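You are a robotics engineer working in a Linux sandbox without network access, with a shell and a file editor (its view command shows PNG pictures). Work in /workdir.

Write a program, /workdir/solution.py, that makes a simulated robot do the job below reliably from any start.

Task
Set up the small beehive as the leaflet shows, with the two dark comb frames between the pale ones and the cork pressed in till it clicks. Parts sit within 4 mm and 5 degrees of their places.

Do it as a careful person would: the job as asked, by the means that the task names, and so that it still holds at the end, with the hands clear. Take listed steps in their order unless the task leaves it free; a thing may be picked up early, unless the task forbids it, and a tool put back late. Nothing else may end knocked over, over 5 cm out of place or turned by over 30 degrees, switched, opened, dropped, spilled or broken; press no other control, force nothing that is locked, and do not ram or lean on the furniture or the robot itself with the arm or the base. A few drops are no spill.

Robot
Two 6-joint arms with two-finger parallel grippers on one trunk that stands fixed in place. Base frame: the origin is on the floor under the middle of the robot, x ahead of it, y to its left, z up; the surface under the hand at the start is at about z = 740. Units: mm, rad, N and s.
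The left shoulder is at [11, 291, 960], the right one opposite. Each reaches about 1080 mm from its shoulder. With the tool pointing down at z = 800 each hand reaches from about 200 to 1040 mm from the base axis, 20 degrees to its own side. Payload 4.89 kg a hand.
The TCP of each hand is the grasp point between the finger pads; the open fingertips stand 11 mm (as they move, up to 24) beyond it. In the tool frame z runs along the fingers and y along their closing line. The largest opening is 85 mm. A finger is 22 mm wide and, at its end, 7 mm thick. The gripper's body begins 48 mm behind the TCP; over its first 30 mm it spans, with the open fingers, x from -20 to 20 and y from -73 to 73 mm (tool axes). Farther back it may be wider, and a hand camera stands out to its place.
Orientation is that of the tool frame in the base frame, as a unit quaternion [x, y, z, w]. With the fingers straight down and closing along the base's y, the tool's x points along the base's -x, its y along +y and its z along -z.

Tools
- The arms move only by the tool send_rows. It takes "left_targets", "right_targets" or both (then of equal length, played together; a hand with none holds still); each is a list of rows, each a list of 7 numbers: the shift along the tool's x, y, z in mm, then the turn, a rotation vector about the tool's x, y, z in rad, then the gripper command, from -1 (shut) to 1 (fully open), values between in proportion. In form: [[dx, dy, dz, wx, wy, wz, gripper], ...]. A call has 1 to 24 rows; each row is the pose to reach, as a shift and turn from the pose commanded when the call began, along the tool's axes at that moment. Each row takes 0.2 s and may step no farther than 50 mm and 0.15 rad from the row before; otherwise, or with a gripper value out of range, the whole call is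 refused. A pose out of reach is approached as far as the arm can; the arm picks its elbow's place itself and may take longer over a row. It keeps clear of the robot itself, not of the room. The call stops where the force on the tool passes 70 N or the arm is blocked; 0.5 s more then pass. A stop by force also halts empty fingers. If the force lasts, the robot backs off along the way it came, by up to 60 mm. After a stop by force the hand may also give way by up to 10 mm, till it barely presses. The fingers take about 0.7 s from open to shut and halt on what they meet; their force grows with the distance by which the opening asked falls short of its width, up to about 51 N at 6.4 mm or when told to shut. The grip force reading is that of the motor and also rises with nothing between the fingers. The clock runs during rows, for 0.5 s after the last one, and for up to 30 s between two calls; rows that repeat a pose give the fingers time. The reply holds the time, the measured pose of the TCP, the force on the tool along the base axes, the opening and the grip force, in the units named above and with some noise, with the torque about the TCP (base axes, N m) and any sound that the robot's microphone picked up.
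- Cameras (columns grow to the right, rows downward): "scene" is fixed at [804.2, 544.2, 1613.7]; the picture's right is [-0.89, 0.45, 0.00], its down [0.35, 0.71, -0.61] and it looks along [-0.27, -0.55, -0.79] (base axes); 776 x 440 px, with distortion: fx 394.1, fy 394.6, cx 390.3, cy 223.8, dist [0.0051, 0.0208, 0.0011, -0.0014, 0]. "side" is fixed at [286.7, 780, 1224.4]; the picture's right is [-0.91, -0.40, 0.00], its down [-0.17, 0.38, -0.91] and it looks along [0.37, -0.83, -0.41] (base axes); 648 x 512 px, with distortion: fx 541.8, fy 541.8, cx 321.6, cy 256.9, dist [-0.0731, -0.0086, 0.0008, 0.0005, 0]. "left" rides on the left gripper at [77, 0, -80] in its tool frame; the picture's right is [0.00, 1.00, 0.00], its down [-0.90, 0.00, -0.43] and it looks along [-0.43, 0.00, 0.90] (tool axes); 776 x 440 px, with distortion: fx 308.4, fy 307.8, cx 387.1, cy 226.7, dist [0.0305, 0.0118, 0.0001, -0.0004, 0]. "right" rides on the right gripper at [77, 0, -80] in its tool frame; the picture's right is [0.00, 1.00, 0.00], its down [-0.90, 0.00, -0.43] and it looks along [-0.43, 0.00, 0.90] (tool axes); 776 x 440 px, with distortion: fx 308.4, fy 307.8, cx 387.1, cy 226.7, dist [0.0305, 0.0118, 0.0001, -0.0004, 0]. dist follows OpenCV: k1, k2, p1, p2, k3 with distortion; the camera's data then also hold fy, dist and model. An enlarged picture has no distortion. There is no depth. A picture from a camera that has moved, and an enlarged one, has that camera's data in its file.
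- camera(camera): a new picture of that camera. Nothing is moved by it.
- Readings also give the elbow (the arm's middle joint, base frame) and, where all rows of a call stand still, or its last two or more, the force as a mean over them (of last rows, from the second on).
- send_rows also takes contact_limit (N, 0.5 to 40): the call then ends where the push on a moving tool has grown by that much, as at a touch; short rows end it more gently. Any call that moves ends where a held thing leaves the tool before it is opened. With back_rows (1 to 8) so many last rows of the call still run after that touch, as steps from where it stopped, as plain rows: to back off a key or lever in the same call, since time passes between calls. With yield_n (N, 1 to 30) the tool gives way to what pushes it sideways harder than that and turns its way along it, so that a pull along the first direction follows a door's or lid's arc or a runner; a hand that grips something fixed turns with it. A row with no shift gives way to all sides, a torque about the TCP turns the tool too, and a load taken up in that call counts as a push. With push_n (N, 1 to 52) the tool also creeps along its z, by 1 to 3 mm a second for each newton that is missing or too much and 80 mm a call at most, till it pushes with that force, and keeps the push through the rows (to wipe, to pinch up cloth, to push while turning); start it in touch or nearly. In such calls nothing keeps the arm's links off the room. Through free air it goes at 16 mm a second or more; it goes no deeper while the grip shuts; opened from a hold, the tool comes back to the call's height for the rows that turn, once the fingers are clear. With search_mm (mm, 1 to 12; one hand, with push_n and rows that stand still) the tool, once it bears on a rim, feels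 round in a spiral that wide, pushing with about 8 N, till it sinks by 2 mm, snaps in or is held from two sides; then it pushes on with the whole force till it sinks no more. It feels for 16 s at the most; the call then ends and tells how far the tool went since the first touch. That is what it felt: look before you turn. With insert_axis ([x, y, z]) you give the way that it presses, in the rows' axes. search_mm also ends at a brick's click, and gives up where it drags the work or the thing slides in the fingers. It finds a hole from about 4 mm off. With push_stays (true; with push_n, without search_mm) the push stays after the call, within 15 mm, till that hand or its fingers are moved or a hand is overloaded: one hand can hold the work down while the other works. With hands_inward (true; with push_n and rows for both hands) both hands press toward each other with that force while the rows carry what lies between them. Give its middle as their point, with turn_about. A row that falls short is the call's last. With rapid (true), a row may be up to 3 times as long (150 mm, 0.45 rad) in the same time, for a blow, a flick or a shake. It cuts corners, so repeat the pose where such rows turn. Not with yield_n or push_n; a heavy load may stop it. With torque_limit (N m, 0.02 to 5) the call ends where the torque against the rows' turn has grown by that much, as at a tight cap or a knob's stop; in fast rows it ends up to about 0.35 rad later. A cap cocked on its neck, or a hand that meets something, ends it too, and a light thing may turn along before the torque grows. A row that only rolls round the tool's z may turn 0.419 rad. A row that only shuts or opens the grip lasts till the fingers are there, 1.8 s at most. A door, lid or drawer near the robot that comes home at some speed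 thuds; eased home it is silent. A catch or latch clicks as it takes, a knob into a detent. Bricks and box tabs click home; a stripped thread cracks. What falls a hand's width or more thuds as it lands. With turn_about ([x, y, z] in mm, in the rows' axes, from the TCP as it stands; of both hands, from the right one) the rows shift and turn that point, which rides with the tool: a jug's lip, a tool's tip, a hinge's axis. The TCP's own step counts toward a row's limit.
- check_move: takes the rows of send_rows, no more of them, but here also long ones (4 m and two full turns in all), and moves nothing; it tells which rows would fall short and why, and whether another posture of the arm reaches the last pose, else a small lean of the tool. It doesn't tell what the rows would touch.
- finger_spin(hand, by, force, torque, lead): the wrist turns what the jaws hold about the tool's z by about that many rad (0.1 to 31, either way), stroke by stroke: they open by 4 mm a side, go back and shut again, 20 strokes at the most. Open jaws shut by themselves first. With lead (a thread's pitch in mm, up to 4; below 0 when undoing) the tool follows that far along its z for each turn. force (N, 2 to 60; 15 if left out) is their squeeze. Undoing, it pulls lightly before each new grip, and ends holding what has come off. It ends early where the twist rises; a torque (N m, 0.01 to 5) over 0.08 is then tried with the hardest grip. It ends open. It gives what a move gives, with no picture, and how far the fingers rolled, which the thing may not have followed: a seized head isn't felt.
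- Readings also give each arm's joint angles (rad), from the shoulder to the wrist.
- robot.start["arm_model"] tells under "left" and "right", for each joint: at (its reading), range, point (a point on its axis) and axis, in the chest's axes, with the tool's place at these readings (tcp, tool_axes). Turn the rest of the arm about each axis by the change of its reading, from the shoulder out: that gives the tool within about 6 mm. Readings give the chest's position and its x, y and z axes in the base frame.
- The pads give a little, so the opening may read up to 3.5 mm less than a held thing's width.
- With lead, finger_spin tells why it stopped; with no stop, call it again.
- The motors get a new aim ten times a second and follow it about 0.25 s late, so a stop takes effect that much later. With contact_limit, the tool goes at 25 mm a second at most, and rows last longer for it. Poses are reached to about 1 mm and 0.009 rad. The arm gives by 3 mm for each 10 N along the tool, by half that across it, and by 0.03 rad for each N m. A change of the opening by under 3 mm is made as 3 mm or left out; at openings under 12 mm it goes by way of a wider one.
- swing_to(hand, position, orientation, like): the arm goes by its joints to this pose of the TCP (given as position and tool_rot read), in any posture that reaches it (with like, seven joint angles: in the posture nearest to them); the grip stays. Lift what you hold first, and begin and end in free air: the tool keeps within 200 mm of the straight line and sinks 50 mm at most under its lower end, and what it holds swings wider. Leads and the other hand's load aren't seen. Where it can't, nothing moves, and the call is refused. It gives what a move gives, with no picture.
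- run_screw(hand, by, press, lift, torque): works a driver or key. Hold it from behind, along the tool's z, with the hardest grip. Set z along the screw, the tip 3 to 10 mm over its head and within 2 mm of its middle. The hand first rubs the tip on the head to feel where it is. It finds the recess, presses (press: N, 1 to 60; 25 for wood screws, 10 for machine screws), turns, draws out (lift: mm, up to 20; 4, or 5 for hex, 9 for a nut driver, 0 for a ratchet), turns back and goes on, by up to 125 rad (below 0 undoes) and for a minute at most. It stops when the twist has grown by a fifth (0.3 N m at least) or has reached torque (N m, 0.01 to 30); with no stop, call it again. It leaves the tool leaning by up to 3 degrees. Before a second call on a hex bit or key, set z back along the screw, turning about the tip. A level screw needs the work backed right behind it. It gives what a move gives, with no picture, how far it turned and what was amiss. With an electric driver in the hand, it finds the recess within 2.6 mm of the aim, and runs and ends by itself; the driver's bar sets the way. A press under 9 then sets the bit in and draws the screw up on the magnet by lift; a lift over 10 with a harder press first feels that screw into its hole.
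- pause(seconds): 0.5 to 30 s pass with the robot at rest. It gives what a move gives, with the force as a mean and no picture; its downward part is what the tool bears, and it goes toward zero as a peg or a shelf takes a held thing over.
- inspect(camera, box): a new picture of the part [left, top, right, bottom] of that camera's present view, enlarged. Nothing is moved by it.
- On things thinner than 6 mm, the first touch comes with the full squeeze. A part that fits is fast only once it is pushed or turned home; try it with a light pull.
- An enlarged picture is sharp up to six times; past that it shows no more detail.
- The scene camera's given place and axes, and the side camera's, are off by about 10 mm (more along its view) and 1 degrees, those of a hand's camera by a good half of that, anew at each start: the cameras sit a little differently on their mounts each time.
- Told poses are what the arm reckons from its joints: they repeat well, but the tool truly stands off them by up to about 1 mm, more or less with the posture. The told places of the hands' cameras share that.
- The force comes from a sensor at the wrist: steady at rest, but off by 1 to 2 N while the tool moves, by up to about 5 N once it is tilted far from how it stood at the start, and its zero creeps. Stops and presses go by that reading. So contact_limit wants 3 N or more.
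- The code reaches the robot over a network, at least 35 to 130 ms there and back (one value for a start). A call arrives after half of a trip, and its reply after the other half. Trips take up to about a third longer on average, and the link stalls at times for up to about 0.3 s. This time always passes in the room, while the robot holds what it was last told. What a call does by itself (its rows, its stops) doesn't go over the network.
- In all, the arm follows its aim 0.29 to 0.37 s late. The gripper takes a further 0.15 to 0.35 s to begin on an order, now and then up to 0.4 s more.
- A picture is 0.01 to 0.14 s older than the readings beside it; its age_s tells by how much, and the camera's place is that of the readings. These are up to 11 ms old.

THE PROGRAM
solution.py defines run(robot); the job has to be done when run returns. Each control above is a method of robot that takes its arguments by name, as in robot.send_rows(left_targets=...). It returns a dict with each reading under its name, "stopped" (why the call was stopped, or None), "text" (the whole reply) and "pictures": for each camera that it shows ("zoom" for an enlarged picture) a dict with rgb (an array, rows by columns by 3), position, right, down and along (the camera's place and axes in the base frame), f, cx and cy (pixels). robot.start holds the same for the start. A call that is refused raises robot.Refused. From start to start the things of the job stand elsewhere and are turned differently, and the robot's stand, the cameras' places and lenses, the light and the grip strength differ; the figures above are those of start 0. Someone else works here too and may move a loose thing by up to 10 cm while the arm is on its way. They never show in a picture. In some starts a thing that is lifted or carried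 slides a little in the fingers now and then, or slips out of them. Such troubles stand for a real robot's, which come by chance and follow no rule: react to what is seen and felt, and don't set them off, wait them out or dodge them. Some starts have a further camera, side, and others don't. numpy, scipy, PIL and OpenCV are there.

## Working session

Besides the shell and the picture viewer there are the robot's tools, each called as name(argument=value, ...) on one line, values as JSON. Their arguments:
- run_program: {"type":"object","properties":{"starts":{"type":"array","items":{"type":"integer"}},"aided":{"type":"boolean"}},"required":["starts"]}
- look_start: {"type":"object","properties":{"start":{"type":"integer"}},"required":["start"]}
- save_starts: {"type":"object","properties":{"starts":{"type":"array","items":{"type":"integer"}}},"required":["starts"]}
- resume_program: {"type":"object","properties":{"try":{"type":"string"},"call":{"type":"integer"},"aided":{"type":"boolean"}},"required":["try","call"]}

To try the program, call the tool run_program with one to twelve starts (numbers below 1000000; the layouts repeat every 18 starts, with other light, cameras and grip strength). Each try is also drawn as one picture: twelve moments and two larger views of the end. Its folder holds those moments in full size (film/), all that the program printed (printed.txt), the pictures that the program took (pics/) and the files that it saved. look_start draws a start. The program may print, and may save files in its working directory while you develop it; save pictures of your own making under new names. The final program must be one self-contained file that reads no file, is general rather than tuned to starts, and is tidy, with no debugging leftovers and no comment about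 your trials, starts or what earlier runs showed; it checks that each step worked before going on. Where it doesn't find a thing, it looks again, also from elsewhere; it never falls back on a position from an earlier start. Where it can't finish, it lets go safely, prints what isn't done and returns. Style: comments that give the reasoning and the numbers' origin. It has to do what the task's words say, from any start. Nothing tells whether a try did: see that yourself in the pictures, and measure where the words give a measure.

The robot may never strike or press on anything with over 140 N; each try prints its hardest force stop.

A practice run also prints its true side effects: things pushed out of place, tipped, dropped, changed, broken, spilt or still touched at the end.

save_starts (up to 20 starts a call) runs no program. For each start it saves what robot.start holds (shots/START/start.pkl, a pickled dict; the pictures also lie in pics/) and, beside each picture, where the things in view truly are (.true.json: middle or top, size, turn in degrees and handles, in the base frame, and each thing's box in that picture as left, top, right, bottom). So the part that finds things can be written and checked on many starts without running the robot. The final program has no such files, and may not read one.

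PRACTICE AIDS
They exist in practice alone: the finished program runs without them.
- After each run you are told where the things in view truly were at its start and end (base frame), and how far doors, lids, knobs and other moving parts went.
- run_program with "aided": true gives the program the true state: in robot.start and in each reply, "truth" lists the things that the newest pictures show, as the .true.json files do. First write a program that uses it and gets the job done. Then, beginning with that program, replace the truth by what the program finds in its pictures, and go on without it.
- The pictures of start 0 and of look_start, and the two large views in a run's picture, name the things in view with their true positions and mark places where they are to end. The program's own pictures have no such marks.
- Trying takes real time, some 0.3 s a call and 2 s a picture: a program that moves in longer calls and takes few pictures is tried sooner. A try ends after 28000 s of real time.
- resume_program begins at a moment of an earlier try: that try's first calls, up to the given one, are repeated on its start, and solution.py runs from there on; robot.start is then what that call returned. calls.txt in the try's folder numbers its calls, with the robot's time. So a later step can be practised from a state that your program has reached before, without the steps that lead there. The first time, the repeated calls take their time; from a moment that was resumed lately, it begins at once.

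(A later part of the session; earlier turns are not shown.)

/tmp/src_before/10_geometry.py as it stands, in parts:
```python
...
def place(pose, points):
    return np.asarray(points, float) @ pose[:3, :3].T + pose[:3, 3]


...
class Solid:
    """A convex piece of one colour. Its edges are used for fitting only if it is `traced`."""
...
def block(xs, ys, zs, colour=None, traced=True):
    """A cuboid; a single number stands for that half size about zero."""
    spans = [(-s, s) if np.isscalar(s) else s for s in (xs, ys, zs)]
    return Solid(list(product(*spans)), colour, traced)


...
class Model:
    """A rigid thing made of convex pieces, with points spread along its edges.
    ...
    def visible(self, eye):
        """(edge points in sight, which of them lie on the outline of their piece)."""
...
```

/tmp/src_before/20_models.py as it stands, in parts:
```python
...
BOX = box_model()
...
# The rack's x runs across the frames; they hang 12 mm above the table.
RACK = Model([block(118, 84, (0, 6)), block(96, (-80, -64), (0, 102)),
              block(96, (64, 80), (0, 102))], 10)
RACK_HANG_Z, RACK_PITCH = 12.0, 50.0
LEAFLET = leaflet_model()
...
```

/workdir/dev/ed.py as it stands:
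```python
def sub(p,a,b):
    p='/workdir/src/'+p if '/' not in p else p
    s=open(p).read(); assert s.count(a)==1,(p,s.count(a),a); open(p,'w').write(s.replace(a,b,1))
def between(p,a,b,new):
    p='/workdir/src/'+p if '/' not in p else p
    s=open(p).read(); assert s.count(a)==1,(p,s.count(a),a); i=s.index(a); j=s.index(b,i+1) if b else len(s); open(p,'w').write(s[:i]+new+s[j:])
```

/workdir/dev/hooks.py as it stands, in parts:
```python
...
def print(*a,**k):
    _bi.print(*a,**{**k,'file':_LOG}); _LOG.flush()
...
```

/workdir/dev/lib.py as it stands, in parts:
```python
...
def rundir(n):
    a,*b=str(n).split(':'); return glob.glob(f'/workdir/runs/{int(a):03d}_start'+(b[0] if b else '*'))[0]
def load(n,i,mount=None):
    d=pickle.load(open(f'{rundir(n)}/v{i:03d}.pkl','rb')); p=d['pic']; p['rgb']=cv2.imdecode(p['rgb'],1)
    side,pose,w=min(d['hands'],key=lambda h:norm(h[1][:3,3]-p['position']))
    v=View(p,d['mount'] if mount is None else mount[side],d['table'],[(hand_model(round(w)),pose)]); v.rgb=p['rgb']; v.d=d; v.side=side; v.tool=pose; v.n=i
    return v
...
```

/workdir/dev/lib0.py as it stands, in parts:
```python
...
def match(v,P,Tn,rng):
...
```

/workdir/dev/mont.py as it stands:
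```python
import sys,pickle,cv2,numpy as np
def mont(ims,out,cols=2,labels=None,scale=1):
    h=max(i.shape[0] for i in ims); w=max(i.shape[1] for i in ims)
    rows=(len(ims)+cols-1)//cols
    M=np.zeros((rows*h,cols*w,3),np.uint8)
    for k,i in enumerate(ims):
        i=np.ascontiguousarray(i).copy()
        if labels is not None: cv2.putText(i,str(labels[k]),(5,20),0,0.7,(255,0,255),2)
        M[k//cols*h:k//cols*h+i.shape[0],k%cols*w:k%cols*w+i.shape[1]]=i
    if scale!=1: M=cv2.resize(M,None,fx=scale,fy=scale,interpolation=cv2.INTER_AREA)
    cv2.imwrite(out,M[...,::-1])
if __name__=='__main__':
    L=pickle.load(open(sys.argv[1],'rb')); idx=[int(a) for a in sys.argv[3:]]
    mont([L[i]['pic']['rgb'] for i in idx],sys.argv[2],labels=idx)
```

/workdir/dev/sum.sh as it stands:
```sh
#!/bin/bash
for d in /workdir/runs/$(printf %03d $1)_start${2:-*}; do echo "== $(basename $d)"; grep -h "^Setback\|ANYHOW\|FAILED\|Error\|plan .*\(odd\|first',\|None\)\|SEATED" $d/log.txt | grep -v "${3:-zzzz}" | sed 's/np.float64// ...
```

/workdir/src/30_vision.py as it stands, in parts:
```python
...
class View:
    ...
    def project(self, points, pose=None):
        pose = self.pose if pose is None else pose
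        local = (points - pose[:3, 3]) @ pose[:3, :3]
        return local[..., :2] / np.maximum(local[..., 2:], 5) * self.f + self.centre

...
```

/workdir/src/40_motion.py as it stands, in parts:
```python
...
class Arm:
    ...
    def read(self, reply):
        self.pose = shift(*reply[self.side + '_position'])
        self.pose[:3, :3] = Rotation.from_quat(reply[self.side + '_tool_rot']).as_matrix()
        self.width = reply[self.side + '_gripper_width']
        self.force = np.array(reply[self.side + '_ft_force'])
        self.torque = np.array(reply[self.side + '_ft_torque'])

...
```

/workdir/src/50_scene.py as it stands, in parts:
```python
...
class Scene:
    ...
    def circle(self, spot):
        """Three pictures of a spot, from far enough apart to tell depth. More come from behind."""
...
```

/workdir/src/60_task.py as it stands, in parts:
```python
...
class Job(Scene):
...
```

```bash
cd /workdir && W=140 dev/sum.sh 19 | grep -v "SEATED" | awk '{print}' | grep -v "q0\.[0-3]" | head -120
```

```text
== 019_start13
Setback: TEST DROP first pale frame at [ 620. -218.  948.].
   ANYHOW [19, 20, 21] q0.77 c0.59 [ 704.05 -179.99  760.22] tilt 96 ('foundation frame', ([0.05, 0.01, 0.22]), 96)
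   ANYHOW [22, 23, 24] q0.69 c0.59 [ 704.42 -179.97  760.08] tilt 97 ('foundation frame', ([0.42, 0.03, 0.08]), 96)
   plan first pale frame ('left', 'first', '(-17.5,72.0,86.0 h-90.0 t-0.0,90.0)', 12, 30, (0.0), 'lean', 7, 'room', (19.3))
Setback: TEST DROP second pale frame at [ 580. -130.  947.].
   ANYHOW [40, 41, 42] q0.90 c0.87 [ 588.19 -165.33  907.19] tilt 10 ('foundation frame', ([-0.81, -0.33, -0.81]), 10)
   ANYHOW [43, 44, 45] q0.89 c0.73 [ 588.88 -165.27  907.34] tilt 11 ('foundation frame', ([-0.12, -0.27, -0.66]), 10)
Setback: TEST DROP first dark frame at [ 635. -238.  947.].
   ANYHOW [57, 58, 59] q0.46 c0.31 [ 708.15 -264.66  847.53] tilt 34 ('comb frame', ([-3.85,  1.34,  2.53]), 32)
   ANYHOW [60, 61, 62] q0.49 c0.40 [ 711.49 -265.63  846.4 ] tilt 32 ('comb frame', ([-0.51,  0.37,  1.4 ]), 32)
   ANYHOW [57, 58, 59, 63, 64, 65] q0.72 c0.66 [ 712.11 -264.77  844.56] tilt 32 ('comb frame', ([ 0.11,  1.23, -0.44]), 32)
   ANYHOW [66, 67, 68] q0.53 c0.44 [ 711.92 -266.22  845.84] tilt 32 ('comb frame', ([-0.08, -0.22,  0.84]), 32)
   plan first dark frame ('right', 'first', '(0.0,61.3,51.1 h90.0 t0.0,169.1)', 16, 34, (0.0), 'lean', 8, 'room', (15.1))
Setback: the first dark frame is not where it was.
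   ANYHOW [70, 71, 72] q0.56 c0.48 [ 711.59 -266.02  846.48] tilt 32 ('comb frame', ([-0.41, -0.02,  1.48]), 32)
== 019_start15
   ANYHOW [0, 1, 2, 3, 4, 5, 6, 7, 8, 9] q0.96 c0.96 [655.83 358.65 765.92] tilt 45 ('entrance gate', ([-1.17,  0.65, -0.08]), 45)
   ANYHOW [11, 12, 13] q0.98 c0.98 [656.61 358.09 765.65] tilt 44 ('entrance gate', ([-0.39,  0.09, -0.35]), 45)
Setback: TEST DROP first pale frame at [518. -57. 947.].
   ANYHOW [17, 18, 19] q0.51 c0.26 [ 408.94 -245.79  813.13] tilt 89 ('crown board', ([-30.06,  97.21,  61.13]), 0)
   ANYHOW [17, 18, 19, 23, 24, 25] q0.98 c0.09 [827.29 184.87 894.81] tilt 48 ('leaflet', ([-41.71, -59.13,  21.81]), 0)
   ANYHOW [29, 30, 31, 32, 33, 34] q0.94 c0.31 [ 684.86 -247.31  785.26] tilt 179 ('comb frame', ([ 74.86,  17.69, -12.74]), 0)
   ANYHOW [35, 36, 37] q0.56 c0.18 [523.38 -38.76 818.55] tilt 79 ('foundation frame', ([-1.62,  1.24,  1.55]), 80)
   ANYHOW [32, 33, 34, 38, 39, 40] q0.53 c0.19 [ 381.01 -312.39  788.81] tilt 178 ('crown board', ([-57.99,  30.61,  36.81]), 0)
   ANYHOW [38, 39, 40, 44, 45, 46] q0.99 c0.16 [ 429.   -440.13  700.31] tilt 178 ('crown board', ([-10.  , -97.13, -51.69]), 0)
Setback: the first pale frame is not to be found.
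   ANYHOW [50, 51, 52] q0.49 c0.19 [ 486.38 -338.79  787.36] tilt 24 ('crown board', ([47.38,  4.21, 35.36]), 0)
   ANYHOW [56, 57, 58, 59, 60, 61] q0.40 c0.23 [ 406.62 -485.31  809.59] tilt 93 ('crown board', ([ -32.38, -142.31,   57.59]), 0)
   ANYHOW [59, 60, 61, 65, 66, 67] q0.79 c0.34 [678.36 -21.75 823.07] tilt 168 ('hive box', ([99.36, 19.25, 21.07]), 0)
Setback: the first pale frame is not to be found.
   ANYHOW [80, 81, 82] q0.57 c0.34 [ 510.36 -315.88  802.43] tilt 122 ('crown board', ([71.36, 27.12, 50.43]), 0)
   ANYHOW [80, 81, 82, 86, 87, 88] q1.00 c0.05 [877.16 170.28 797.59] tilt 131 ('leaflet', ([  8.16, -73.72, -75.41]), 0)
   ANYHOW [86, 87, 88, 92, 93, 94] q0.64 c0.09 [876.35 194.55 822.29] tilt 103 ('leaflet', ([  7.35, -49.45, -50.71]), 0)
   ANYHOW [95, 96, 97] q1.00 c0.09 [ 666.99 -145.59  865.95] tilt 82 ('comb frame', ([ 56.99, 119.41,  67.95]), 0)
   ANYHOW [92, 93, 94, 98, 99, 100] q0.98 c0.29 [ 602.64 -312.88  797.69] tilt 2 ('foundation frame', ([-7.36,  2.12, -0.31]), 0)
   ANYHOW [101, 102, 103] q0.62 c0.24 [539.7    9.27 804.22] tilt 13 ('foundation frame', ([ 14.7 ,  49.27, -12.78]), 80)
== 019_start3
Setback: TEST DROP first pale frame at [515.  29. 949.].
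   ANYHOW [17, 18, 19, 23, 24, 25] q0.41 c0.25 [ 410.08 -451.28  808.39] tilt 48 ('crown board', ([ -16.92, -178.28,   56.39]), 0)
   ANYHOW [23, 24, 25, 29, 30, 31] q0.97 c0.18 [ 684.69 -303.67  789.05] tilt 175 ('foundation frame', ([74.69, 11.33, -8.95]), 0)
   ANYHOW [32, 33, 34] q0.49 c0.22 [ 693.12 -274.44  800.9 ] tilt 26 ('comb frame', ([83.12, -9.44,  2.9 ]), 0)
   ANYHOW [35, 36, 37, 38, 39, 40] q0.62 c0.37 [ 386.8  -447.77  747.14] tilt 130 ('crown board', ([ -40.2 , -174.77,   -4.86]), 0)
Setback: the first pale frame is not to be found.
== 019_start9
Setback: TEST DROP first pale frame at [ 556. -252.  948.].
   ANYHOW [14, 15, 16] q0.64 c0.48 [ 553.26 -231.83  787.28] tilt 37 ('foundation frame', ([ 0.26, -1.83,  1.28]), 37)
   ANYHOW [17, 18, 19] q0.78 c0.57 [ 553.52 -231.6   786.48] tilt 37 ('foundation frame', ([ 0.52, -1.6 ,  0.48]), 37)
   plan first pale frame ('right', 'first', '(-22.5,-76.0,86.0 h90.0 t0.0,90.0)', 12, 18, (0.3), 'lean', 53, 'room', (3.7))
Setback: TEST DROP second pale frame at [ 529. -337.  946.].
   ANYHOW [35, 36, 37] q0.78 c0.57 [ 564.95 -271.73  757.78] tilt 98 ('foundation frame', ([-0.05, -1.73,  0.78]), 98)
   ANYHOW [38, 39, 40] q0.78 c0.46 [ 564.82 -271.29  757.58] tilt 98 ('foundation frame', ([-0.18, -1.29,  0.58]), 98)
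   plan second pale frame ('right', 'first', '(-21.1,-83.7,86.0 h110.0 t-30.8,84.6)', 12, 30, (0.15), 'lean', 21, 'room', (6.9))
Setback: TEST DROP first dark frame at [ 519. -118.  948.].
   ANYHOW [59, 60, 61] q0.68 c0.46 [ 541.64 -101.86  833.19] tilt 45 ('foundation frame', ([-9.36,  0.14, 27.19]), 0)
   ANYHOW [62, 63, 64] q0.58 c0.42 [ 533.17 -109.47  821.76] tilt 23 ('comb frame', ([15.17,  8.53, -0.24]), 0)
Setback: TEST DROP second dark frame at [ 533. -316.  947.].
   ANYHOW [76, 77, 78] q0.70 c0.21 [ 505.   -118.95  822.63] tilt 139 ('hive box', ([19.  ,  2.05, 20.63]), 0)
   ANYHOW [76, 77, 78, 82, 83, 84] q0.82 c0.37 [ 531.84 -109.68  805.86] tilt 3 ('comb frame', ([ 2.84,  0.32, -0.14]), 0)
   ANYHOW [85, 86, 87] q0.72 c0.21 [ 505.54 -117.57  818.03] tilt 39 ('hive box', ([19.54,  3.43, 16.03]), 0)
   ANYHOW [82, 83, 84, 88, 89, 90] q0.66 c0.36 [ 529.43 -112.14  806.25] tilt 1 ('comb frame', ([ 0.43, -2.14,  0.25]), 0)
   ANYHOW [91, 92, 93] q0.74 c0.25 [ 531.29 -110.48  805.39] tilt 2 ('comb frame', ([ 2.29, -0.48, -0.61]), 0)
   ANYHOW [88, 89, 90, 94, 95, 96] q0.69 c0.61 [ 562.25 -322.34  846.  ] tilt 32 ('comb frame', ([ 0.25, -1.34, -0.  ]), 32)
   ANYHOW [97, 98, 99] q0.78 c0.28 [ 531.63 -110.26  805.76] tilt 3 ('comb frame', ([ 2.63, -0.26, -0.24]), 0)
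   ANYHOW [94, 95, 96, 100, 101, 102] q0.80 c0.37 [ 561.62 -322.35  846.37] tilt 32 ('comb frame', ([-0.38, -1.35,  0.37]), 32)
   ANYHOW [103, 104, 105] q0.62 c0.23 [ 510.61 -125.45  817.82] tilt 38 ('comb frame', ([-18.39, -15.45,  11.82]), 0)
   ANYHOW [100, 101, 102, 106, 107, 108] q0.71 c0.06 [ 310.88 -677.73  827.74] tilt 57 ('crown board', ([ -58.12, -244.73,   75.74]), 0)
   ANYHOW [109, 110, 111] q0.98 c0.09 [ 566.3  -291.07  822.64] tilt 66 ('comb frame', ([  4.3 ,  29.93, -23.36]), 32)
Setback: the second dark frame is not to be found.
   ANYHOW [115, 116, 117, 118, 119, 120] q0.70 c0.65 [ 562.03 -322.58  845.9 ] tilt 32 ('comb frame', ([ 0.03, -1.58, -0.1 ]), 32)
   ANYHOW [121, 122, 123] q0.56 c0.11 [ 571.03 -120.39  800.26] tilt 86 ('foundation frame', ([  5.03, -28.39, -15.74]), 5)
   ANYHOW [118, 119, 120, 124, 125, 126] q0.73 c0.64 [ 562.18 -322.34  845.9 ] tilt 32 ('comb frame', ([ 0.18, -1.34, -0.1 ]), 32)
   ANYHOW [127, 128, 129] q0.91 c0.18 [527.67 -97.29 805.34] tilt 177 ('comb frame', ([-1.33, 12.71, -0.66]), 0)
   ANYHOW [124, 125, 126, 130, 131, 132] q0.58 c0.30 [ 566.55 -322.18  857.66] tilt 150 ('comb frame', ([ 4.55, -1.18, 11.66]), 32)
   ANYHOW [133, 134, 135] q0.75 c0.28 [ 532.01 -109.66  805.13] tilt 3 ('comb frame', ([ 3.01,  0.34, -0.87]), 0)
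   ANYHOW [130, 131, 132, 136, 137, 138] q0.42 c0.33 [ 551.62 -354.71  837.5 ] tilt 79 ('comb frame', ([-10.38, -33.71,  -8.5 ]), 32)
Setback: the second dark frame is not to be found.
   ANYHOW [142, 143, 144] q0.81 c0.21 [ 531.37 -110.03  805.61] tilt 3 ('comb frame', ([ 2.37, -0.03, -0.39]), 0)
   ANYHOW [145, 146, 147] q0.96 c0.24 [549.81 -99.26 807.59] tilt 30 ('foundation frame', ([-16.19,  -7.26,  -8.41]), 5)
   ANYHOW [142, 143, 144, 148, 149, 150] q0.77 c0.29 [ 531.98 -109.97  805.31] tilt 3 ('comb frame', ([ 2.98,  0.03, -0.69]), 0)
   ANYHOW [151, 152, 153] q0.97 c0.25 [ 550.71 -100.16  808.47] tilt 31 ('foundation frame', ([-15.29,  -8.16,  -7.53]), 5)
   ANYHOW [148, 149, 150, 154, 155, 156] q0.69 c0.64 [ 562.08 -322.51  845.84] tilt 32 ('comb frame', ([ 0.08, -1.51, -0.16]), 32)
   ANYHOW [157, 158, 159] q0.93 c0.18 [ 531.11 -110.52  805.8 ] tilt 2 ('comb frame', ([ 2.11, -0.52, -0.2 ]), 0)
   ANYHOW [154, 155, 156, 160, 161, 162] q0.67 c0.59 [ 562.25 -322.48  845.93] tilt 32 ('comb frame', ([ 0.25, -1.48, -0.07]), 32)
   ANYHOW [163, 164, 165] q0.96 c0.17 [ 531.22 -109.89  805.46] tilt 2 ('comb frame', ([ 2.22,  0.11, -0.54]), 0)
   ANYHOW [160, 161, 162, 166, 167, 168] q0.82 c0.38 [ 561.71 -322.7   845.98] tilt 32 ('comb frame', ([-0.29, -1.7 , -0.02]), 32)
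   ANYHOW [169, 170, 171] q0.40 c0.27 [ 500.19 -110.38  901.63] tilt 155 ('comb frame', ([-28.81,  -0.38,  95.63]), 0)
Setback: the second dark frame is not to be found.
   ANYHOW [175, 176, 177] q0.78 c0.26 [ 531.82 -109.72  805.34] tilt 3 ('comb frame', ([ 2.82,  0.28, -0.66]), 0)
   ANYHOW [178, 179, 180] q0.67 c0.31 [ 511.98 -126.71  817.9 ] tilt 37 ('comb frame', ([-17.02, -16.71,  11.9 ]), 0)
   plan second dark frame None
Setback: no arm can take the second dark frame as it lies.
   ANYHOW [184, 185, 186] q0.82 c0.28 [ 531.93 -110.18  805.09] tilt 3 ('comb frame', ([ 2.93, -0.18, -0.91]), 0)
   ANYHOW [190, 191, 192, 193, 194, 195] q0.61 c0.53 [ 562.35 -322.14  845.82] tilt 32 ('comb frame', ([ 0.35, -1.14, -0.18]), 32)
   ANYHOW [196, 197, 198] q0.72 c0.23 [ 531.64 -110.13  805.17] tilt 3 ('comb frame', ([ 2.64, -0.13, -0.83]), 0)
   ANYHOW [193, 194, 195, 199, 200, 201] q0.67 c0.59 [ 562.07 -322.38  845.96] tilt 32 ('comb frame', ([ 0.07, -1.38, -0.04]), 32)
   ANYHOW [202, 203, 204] q0.75 c0.27 [ 531.63 -109.7   805.48] tilt 3 ('comb frame', ([ 2.63,  0.3 , -0.52]), 0)
   ANYHOW [199, 200, 201, 205, 206, 207] q0.46 c0.22 [ 558.6  -322.12  825.5 ] tilt 4 ('comb frame', ([ -3.4 ,  -1.12, -20.5 ]), 32)
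   ANYHOW [205, 206, 207, 211, 212, 213] q0.72 c0.57 [ 561.77 -321.96  845.8 ] tilt 32 ('comb frame', ([-0.23, -0.96, -0.2 ]), 32)
   ANYHOW [214, 215, 216] q0.92 c0.19 [ 550.86 -100.19  812.54] tilt 35 ('foundation frame', ([-15.14,  -8.19,  -3.46]), 5)
Setback: the second dark frame is not to be found.
   ANYHOW [220, 221, 222] q0.77 c0.33 [ 532.43 -109.8   805.28] tilt 4 ('comb frame', ([ 3.43,  0.2 , -0.72]), 0)
   ANYHOW [226, 227, 228, 229, 230, 231] q0.62 c0.55 [ 562.44 -322.37  845.85] tilt 32 ('comb frame', ([ 0.44, -1.37, -0.15]), 32)
   ANYHOW [232, 233, 234] q0.89 c0.19 [ 549.15 -100.74  810.98] tilt 32 ('foundation frame', ([-16.85,  -8.74,  -5.02]), 5)
   ANYHOW [229, 230, 231, 235, 236, 237] q0.71 c0.62 [ 562.46 -322.3   845.92] tilt 32 ('comb frame', ([ 0.46, -1.3 , -0.08]), 32)
   ANYHOW [238, 239, 240] q0.74 c0.27 [ 532.04 -109.6   805.08] tilt 3 ('comb frame', ([ 3.04,  0.4 , -0.92]), 0)
   ANYHOW [235, 236, 237, 241, 242, 243] q0.56 c0.28 [ 556.27 -323.65  851.5 ] tilt 145 ('comb frame', ([-5.73, -2.65,  5.5 ]), 32)
   ANYHOW [244, 245, 246] q0.89 c0.19 [550.62 -99.99 812.49] tilt 35 ('foundation frame', ([-15.38,  -7.99,  -3.51]), 5)
   ANYHOW [241, 242, 243, 247, 248, 249] q0.40 c0.31 [ 553.57 -353.09  840.65] tilt 77 ('comb frame', ([ -8.43, -32.09,  -5.35]), 32)
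   ANYHOW [250, 251, 252] q0.87 c0.18 [ 537.26 -105.9   804.18] tilt 11 ('comb frame', ([ 8.26,  4.1 , -1.82]), 0)
Setback: the second dark frame is not to be found.
   ANYHOW [256, 257, 258] q0.97 c0.21 [ 531.37 -109.5   804.42] tilt 2 ('comb frame', ([ 2.37,  0.5 , -1.58]), 0)
   ANYHOW [259, 260, 261] q0.69 c0.24 [ 531.32 -109.85  805.16] tilt 2 ('comb frame', ([ 2.32,  0.15, -0.84]), 0)
   ANYHOW [262, 263, 264, 265, 266, 267] q0.60 c0.53 [ 562.26 -321.58  845.64] tilt 32 ('comb frame', ([ 0.26, -0.58, -0.36]), 32)
   ANYHOW [268, 269, 270] q0.75 c0.28 [ 531.91 -110.24  805.42] tilt 3 ('comb frame', ([ 2.91, -0.24, -0.58]), 0)
   ANYHOW [265, 266, 267, 271, 272, 273] q0.68 c0.59 [ 562.17 -322.47  845.84] tilt 32 ('comb frame', ([ 0.17, -1.47, -0.16]), 32)
   ANYHOW [274, 275, 276] q0.97 c0.17 [553.15 -98.96 814.08] tilt 39 ('foundation frame', ([-12.85,  -6.96,  -1.92]), 5)
   ANYHOW [271, 272, 273, 277, 278, 279] q0.81 c0.37 [ 561.82 -322.68  845.83] tilt 32 ('comb frame', ([-0.18, -1.68, -0.17]), 32)
   ANYHOW [280, 281, 282] q0.95 c0.16 [554.49 -98.85 815.82] tilt 42 ('foundation frame', ([-11.51,  -6.85,  -0.18]), 5)
   ANYHOW [277, 278, 279, 283, 284, 285] q0.72 c0.57 [ 561.58 -321.89  845.54] tilt 32 ('comb frame', ([-0.42, -0.89, -0.46]), 32)
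```

```bash
cd /workdir && python3 - <<'P'
exec(open('dev/lib.py').read())
ims=[];lab=[]
for r,idx in (('19:15',(17,18)),('19:3',(14,15)),('19:13',(57,58)),('19:9',(59,60))):
    for i in idx:
        v=load(r,i); ims.append(v.rgb[:380,130:650]); lab.append(f'{r}/{i}')
    print(r,[(t['name'],t['centre'],t.get('tilt')) for t in v.d['truth'] if 'frame' in t['name']])
mont(ims,'pics/a.png',3,labels=lab)
P
```

```text
19:15 [('foundation frame', [525.0, -40.0, 817.0], 80), ('comb frame', [610.0, -265.0, 798.0], 0), ('comb frame', [610.0, -365.0, 798.0], 0), ('foundation frame', [610.0, -315.0, 798.0], 0)]
19:3 [('foundation frame', [502.0, -16.0, 802.0], 4), ('comb frame', [610.0, -265.0, 798.0], 0), ('comb frame', [610.0, -365.0, 798.0], 0), ('foundation frame', [610.0, -315.0, 798.0], 0)]
19:13 [('foundation frame', [533.0, -170.0, 806.0], 0), ('comb frame', [712.0, -266.0, 845.0], 32), ('comb frame', [710.0, -415.0, 798.0], 0), ('foundation frame', [544.0, -63.0, 806.0], 0)]
19:9 [('foundation frame', [551.0, -102.0, 806.0], 0), ('comb frame', [518.0, -118.0, 822.0], 0), ('comb frame', [560.0, -465.0, 798.0], 0), ('foundation frame', [454.0, -150.0, 806.0], 0)]
```

View /workdir/pics/a.png

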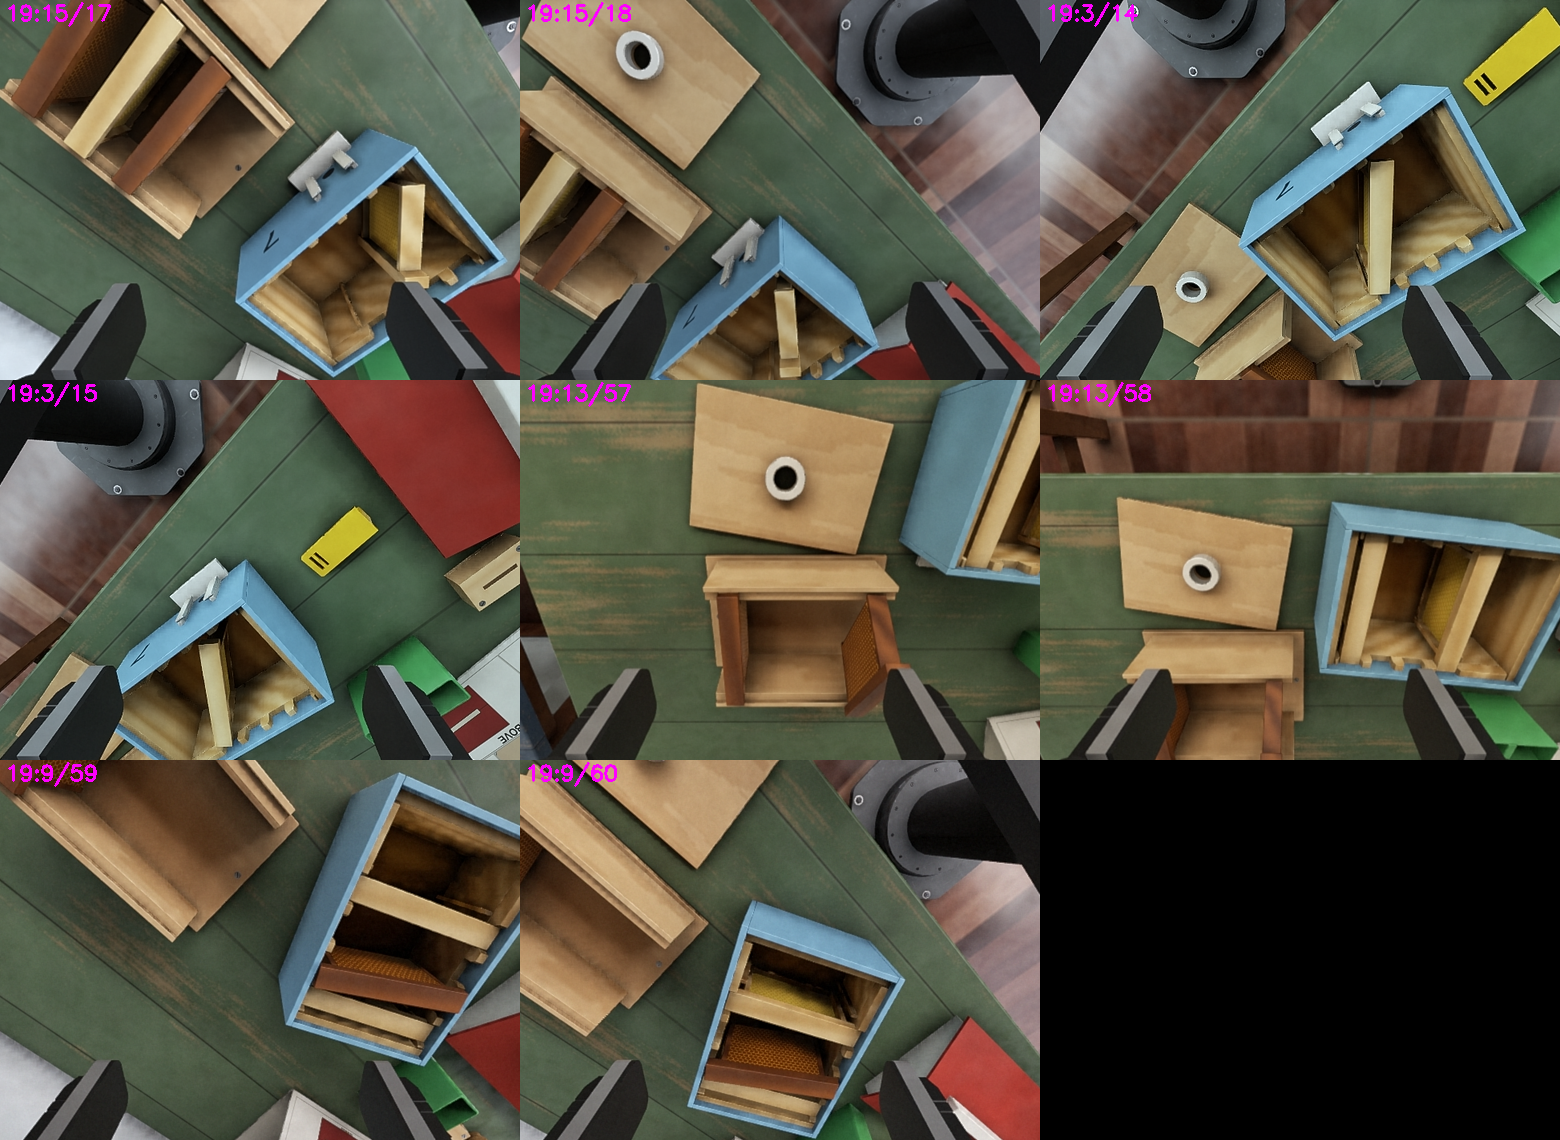

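```bash
cd /workdir && python3 - <<'P'
exec(open('dev/lib.py').read())
def wire(v,items,box,k=4):
    l,t,r,b=box; im=cv2.resize(v.rgb[t:b,l:r],None,fx=k,fy=k,interpolation=cv2.INTER_CUBIC)
    for m,T in items:
        M=Model([Solid(s.corners,'wood') for s in m.solids],2)
        idx,_=M.visible(place(inv(T),v.eye))
        for u in v.project(place(T,M.points[idx])):
            cv2.circle(im,(int(round((u[0]-l+.5)*k-.5)),int(round((u[1]-t+.5)*k-.5))),1,(255,0,255),-1)
    return im
ims=[]
for r,i,box in (('19:13',57,(300,150,550,350)),('19:9',59,(120,0,440,200)),('19:9',61,(300,0,600,250)),('20:33',26,(430,50,720,310))):
    v=load(r,i); P=v.d['poses']
    ims.append(wire(v,[(RACK,P['rack']),(BOX,P['hive box'])],box,3))
H=max(i.shape[0] for i in ims);W=max(i.shape[1] for i in ims)
ims=[np.pad(i,((0,H-i.shape[0]),(0,W-i.shape[1]),(0,0))) for i in ims]
mont(ims,'pics/a.png',2,labels=list(range(4)))
P
```

```text
(no output)
```

View /workdir/pics/a.png

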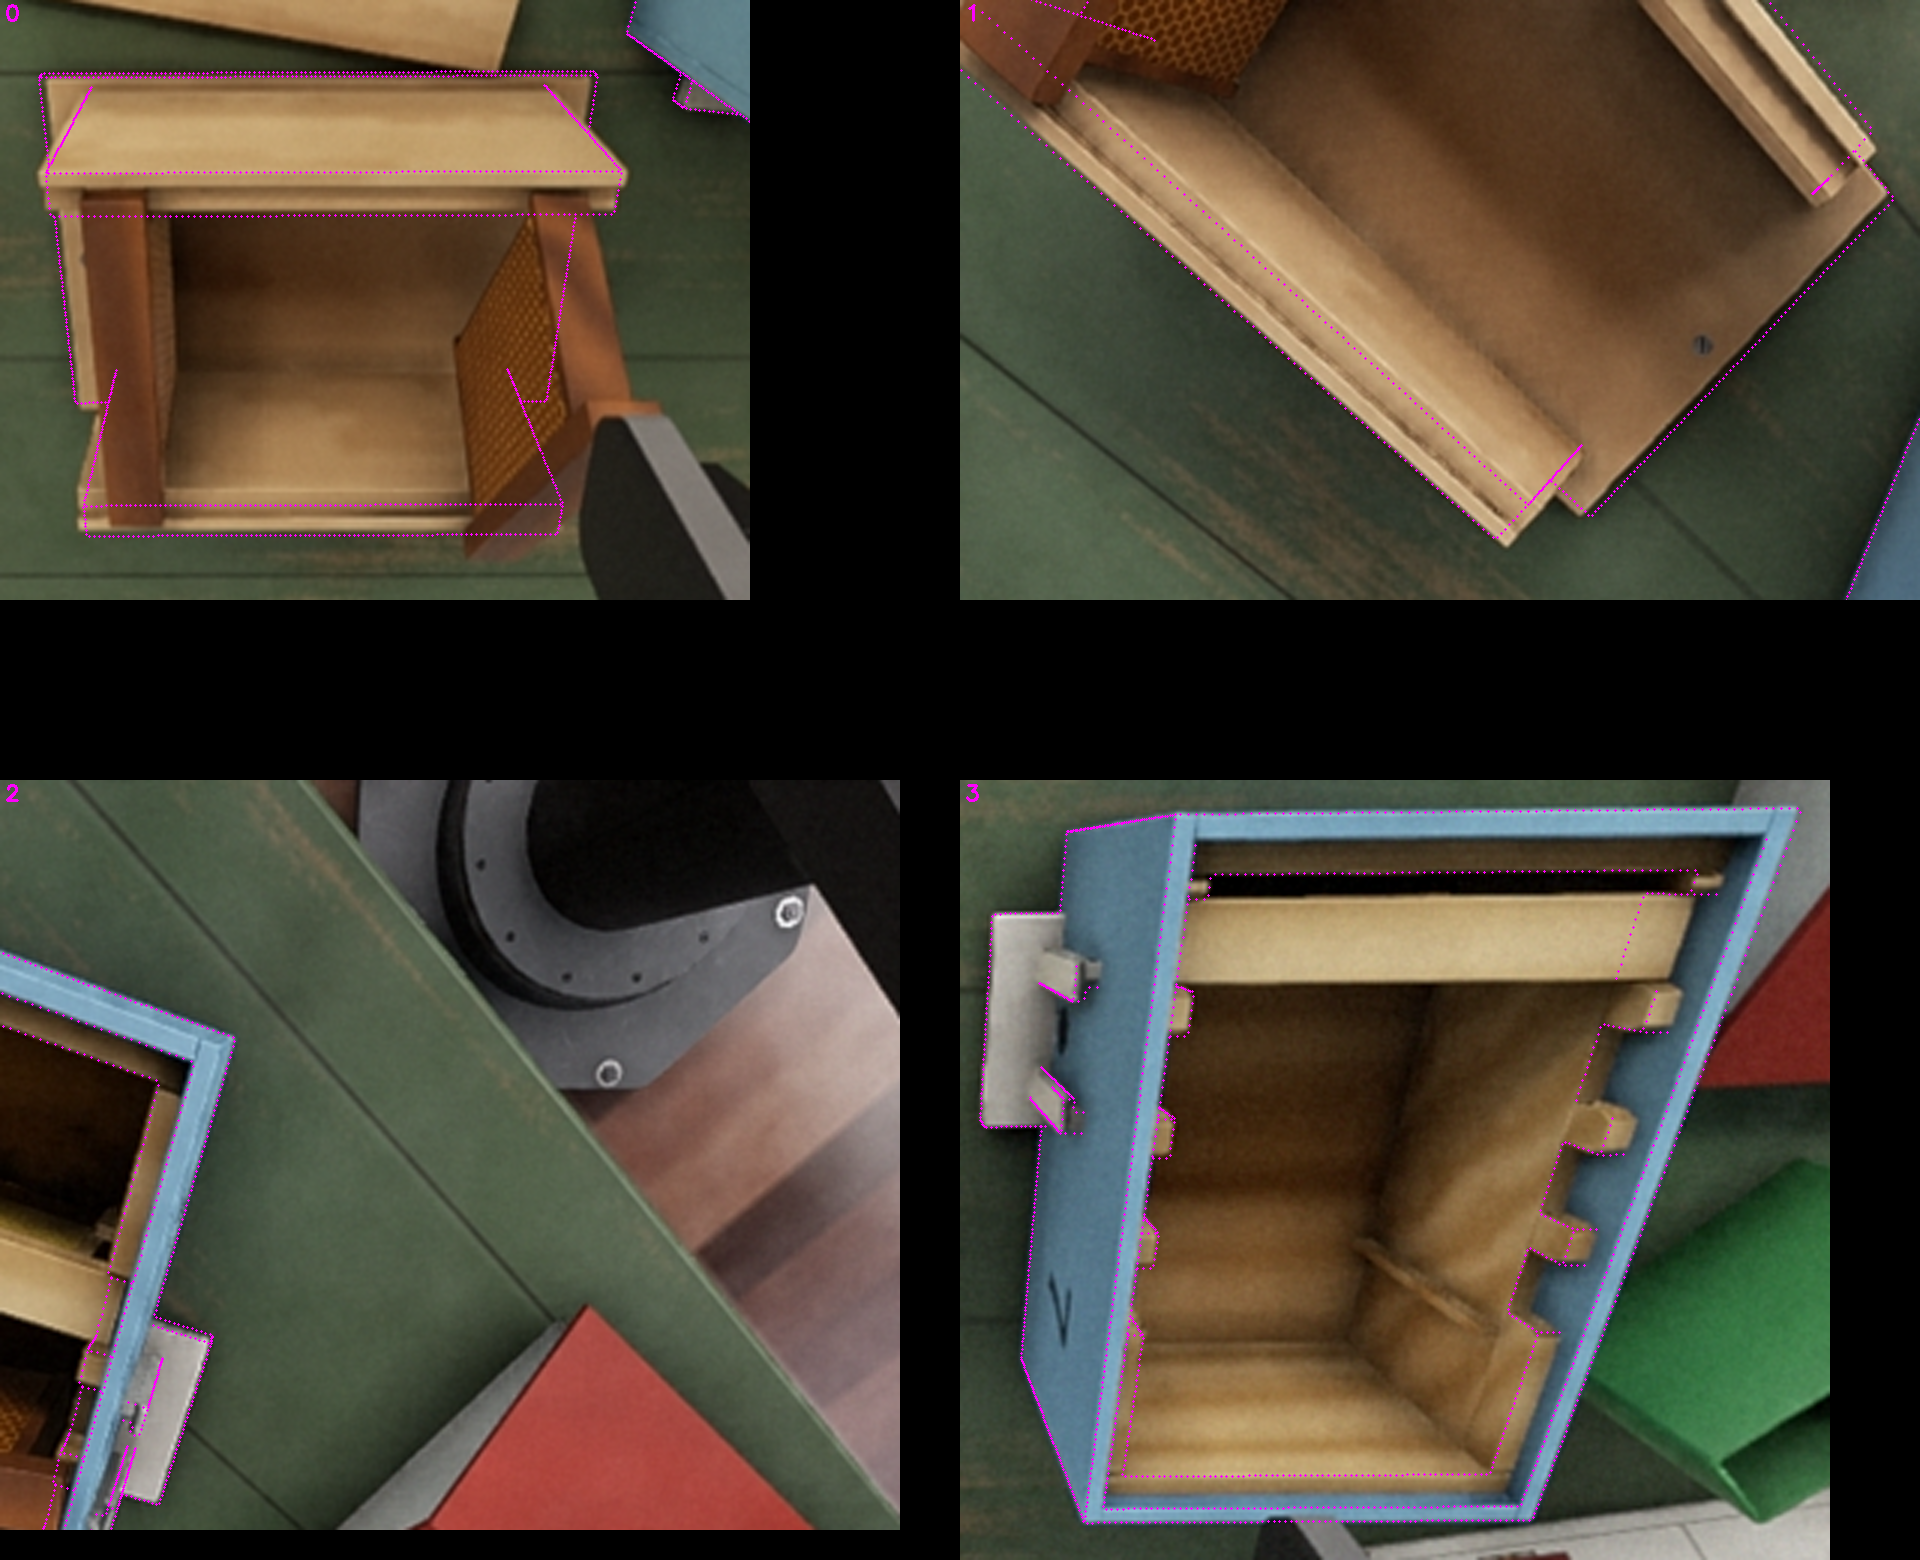

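```bash
cd /workdir && python3 - <<'P'
exec(open('dev/ed.py').read())
sub('20_models.py',"""RACK = Model([block(118, 84, (0, 6)), block(96, (-80, -64), (0, 102)),
              block(96, (64, 80), (0, 102))], 10)
""","""RACK = Model([block(116, 82, (0, 6))] + [block(98, sorted((side * y, side * 79)), (0, z))
                                         for side in (-1, 1) for y, z in ((65, 92), (73, 102))], 10)
""")
P
cat > dev/mk_cases.py <<'P'
exec(open('/workdir/dev/lib.py').read())
import re,os
J=Job(FakeRobot); T={t.name:t for t in J.things}
KIND={'pale':'foundation frame','dark':'comb frame','feeder':'syrup feeder','gate':'entrance gate','board':'crown board','cork':'cork','roof':'hive roof'}
def kind(n): return next(v for k,v in KIND.items() if k in n)
raw=[('18:0','first pale frame',(17,18,19)),('18:0','feeder',(29,30,31)),('18:0','cork',(35,36,37)),('18:4','first pale frame',(14,15,16)),('18:4','feeder',(26,27,28)),('18:4','cork',(32,33,34)),('18:8','crown board',(56,57,58)),
('18:15','first pale frame',(26,27,28)),('18:15','first dark frame',(32,33,34)),('18:15','feeder',(38,39,40)),('18:15','cork',(44,45,46)),('18:15','gate',(38,39,40)),('14:14','first dark frame',(48,49,50)),('16:28','first pale frame',(15,16,17))]
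for d in sorted(glob.glob('/workdir/runs/0*_start*')):
    r=int(os.path.basename(d)[:3]); s=d.split('start')[1]
    if r<19 or not os.path.exists(d+'/log.txt'): continue
    name=None
    for l in open(d+'/log.txt'):
        m=re.match(r'\[\d+ t\d+\] locate_anyhow (.*?) *$',l)
        if m: name=m[1]
        m=re.match(r'   ANYHOW \[(.*?)\]',l)
        if m:
            idx=tuple(int(x) for x in m[1].split(','))
            if len(idx)==3: raw.append((f'{r}:{s}',name,idx))
out=[];cnt={}
for run,name,idx in raw:
    ds=[pickle.load(open(f'{rundir(run)}/v{i:03d}.pkl','rb')) for i in idx]; P=ds[-1]['poses']
    if run=='14:14': name=[n for n in P if P[n] is None][0]
    mids=[place(p,T[n].model.middle) for n,p in P.items() if p is not None and n!=name and n in T and any(k in n for k in KIND) and kind(n)==kind(name)]
    tr=[t for d in ds for t in d['truth'] if t['name']==kind(name) and all(norm(m-t['centre'])>18 for m in mids)]
    if not tr: continue
    t=tr[-1]; c=np.array(t['centre'])
    vs=[load(run,i) for i in idx]
    n=sum(bool(((v.project(c)>30)&(v.project(c)<v.size-30)).all()) for v in vs)
    key=(run,name,tuple((c/8).round()))
    if n<3 or cnt.get(key,0)>=2: continue
    cnt[key]=cnt.get(key,0)+1
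    out.append((run,name,idx,c,t.get('tilt',0))); print(len(out)-1,out[-1])
pickle.dump(out,open('/workdir/dev/cases.pkl','wb'))
P
python3 dev/mk_cases.py
```

```text
0 ('18:0', 'first pale frame', (17, 18, 19), array([ 788., -399.,  755.]), 95)
1 ('18:0', 'feeder', (29, 30, 31), array([ 621., -628.,  761.]), 89)
2 ('18:0', 'cork', (35, 36, 37), array([598., 497., 757.]), 90)
3 ('18:4', 'first pale frame', (14, 15, 16), array([654.,  70., 799.]), 84)
4 ('18:4', 'feeder', (26, 27, 28), array([ 887., -102.,  761.]), 89)
5 ('18:15', 'first pale frame', (26, 27, 28), array([ 648., -494.,  751.]), 89)
6 ('18:15', 'first dark frame', (32, 33, 34), array([403., -90., 751.]), 89)
7 ('18:15', 'feeder', (38, 39, 40), array([753., 514., 761.]), 89)
8 ('18:15', 'cork', (44, 45, 46), array([563., 342., 757.]), 90)
9 ('18:15', 'gate', (38, 39, 40), array([657., 358., 766.]), 45)
10 ('14:14', 'second dark frame', (48, 49, 50), array([590., -18., 875.]), 47)
11 ('16:28', 'first pale frame', (15, 16, 17), array([ 591., -129.,  786.]), 0)
12 ('19:13', 'first pale frame', (19, 20, 21), array([ 704., -180.,  760.]), 96)
13 ('19:13', 'first pale frame', (22, 23, 24), array([ 704., -180.,  760.]), 96)
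14 ('19:13', 'second pale frame', (40, 41, 42), array([ 589., -165.,  908.]), 10)
15 ('19:13', 'second pale frame', (43, 44, 45), array([ 589., -165.,  908.]), 10)
16 ('19:13', 'first dark frame', (57, 58, 59), array([ 712., -266.,  845.]), 32)
17 ('19:13', 'first dark frame', (60, 61, 62), array([ 712., -266.,  845.]), 32)
18 ('19:15', 'gate', (11, 12, 13), array([657., 358., 766.]), 45)
19 ('19:15', 'first pale frame', (17, 18, 19), array([525., -40., 817.]), 80)
20 ('19:15', 'first pale frame', (20, 21, 22), array([525., -40., 817.]), 80)
21 ('19:3', 'first pale frame', (14, 15, 16), array([502., -16., 802.]), 4)
22 ('19:9', 'first pale frame', (14, 15, 16), array([ 553., -230.,  786.]), 37)
23 ('19:9', 'first pale frame', (17, 18, 19), array([ 553., -230.,  786.]), 37)
24 ('19:9', 'second pale frame', (35, 36, 37), array([ 565., -270.,  757.]), 98)
25 ('19:9', 'second pale frame', (38, 39, 40), array([ 565., -270.,  757.]), 98)
26 ('19:9', 'first dark frame', (59, 60, 61), array([ 518., -118.,  822.]), 0)
27 ('19:9', 'first dark frame', (62, 63, 64), array([ 518., -118.,  822.]), 0)
28 ('19:9', 'second dark frame', (76, 77, 78), array([ 562., -321.,  846.]), 32)
29 ('19:9', 'second dark frame', (97, 98, 99), array([ 562., -321.,  846.]), 32)
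30 ('19:9', 'feeder', (292, 293, 294), array([ 448., -155.,  885.]), 89)
31 ('19:9', 'feeder', (295, 296, 297), array([ 448., -155.,  885.]), 89)
32 ('19:9', 'crown board', (348, 349, 350), array([ 384., -312.,  816.]), 40)
33 ('19:9', 'crown board', (351, 352, 353), array([ 384., -312.,  816.]), 40)
34 ('19:9', 'cork', (378, 379, 380), array([580., 304., 753.]), 0)
35 ('19:9', 'cork', (396, 397, 398), array([580., 304., 753.]), 0)
36 ('20:33', 'gate', (11, 12, 13), array([657., 358., 766.]), 45)
37 ('20:33', 'second pale frame', (24, 25, 26), array([ 608., -315.,  798.]), 0)
38 ('20:33', 'second pale frame', (27, 28, 29), array([ 608., -315.,  798.]), 0)
39 ('20:34', 'crown board', (72, 73, 74), array([ 507., -327.,  752.]), 0)
40 ('20:34', 'crown board', (75, 76, 77), array([ 507., -327.,  752.]), 0)
```

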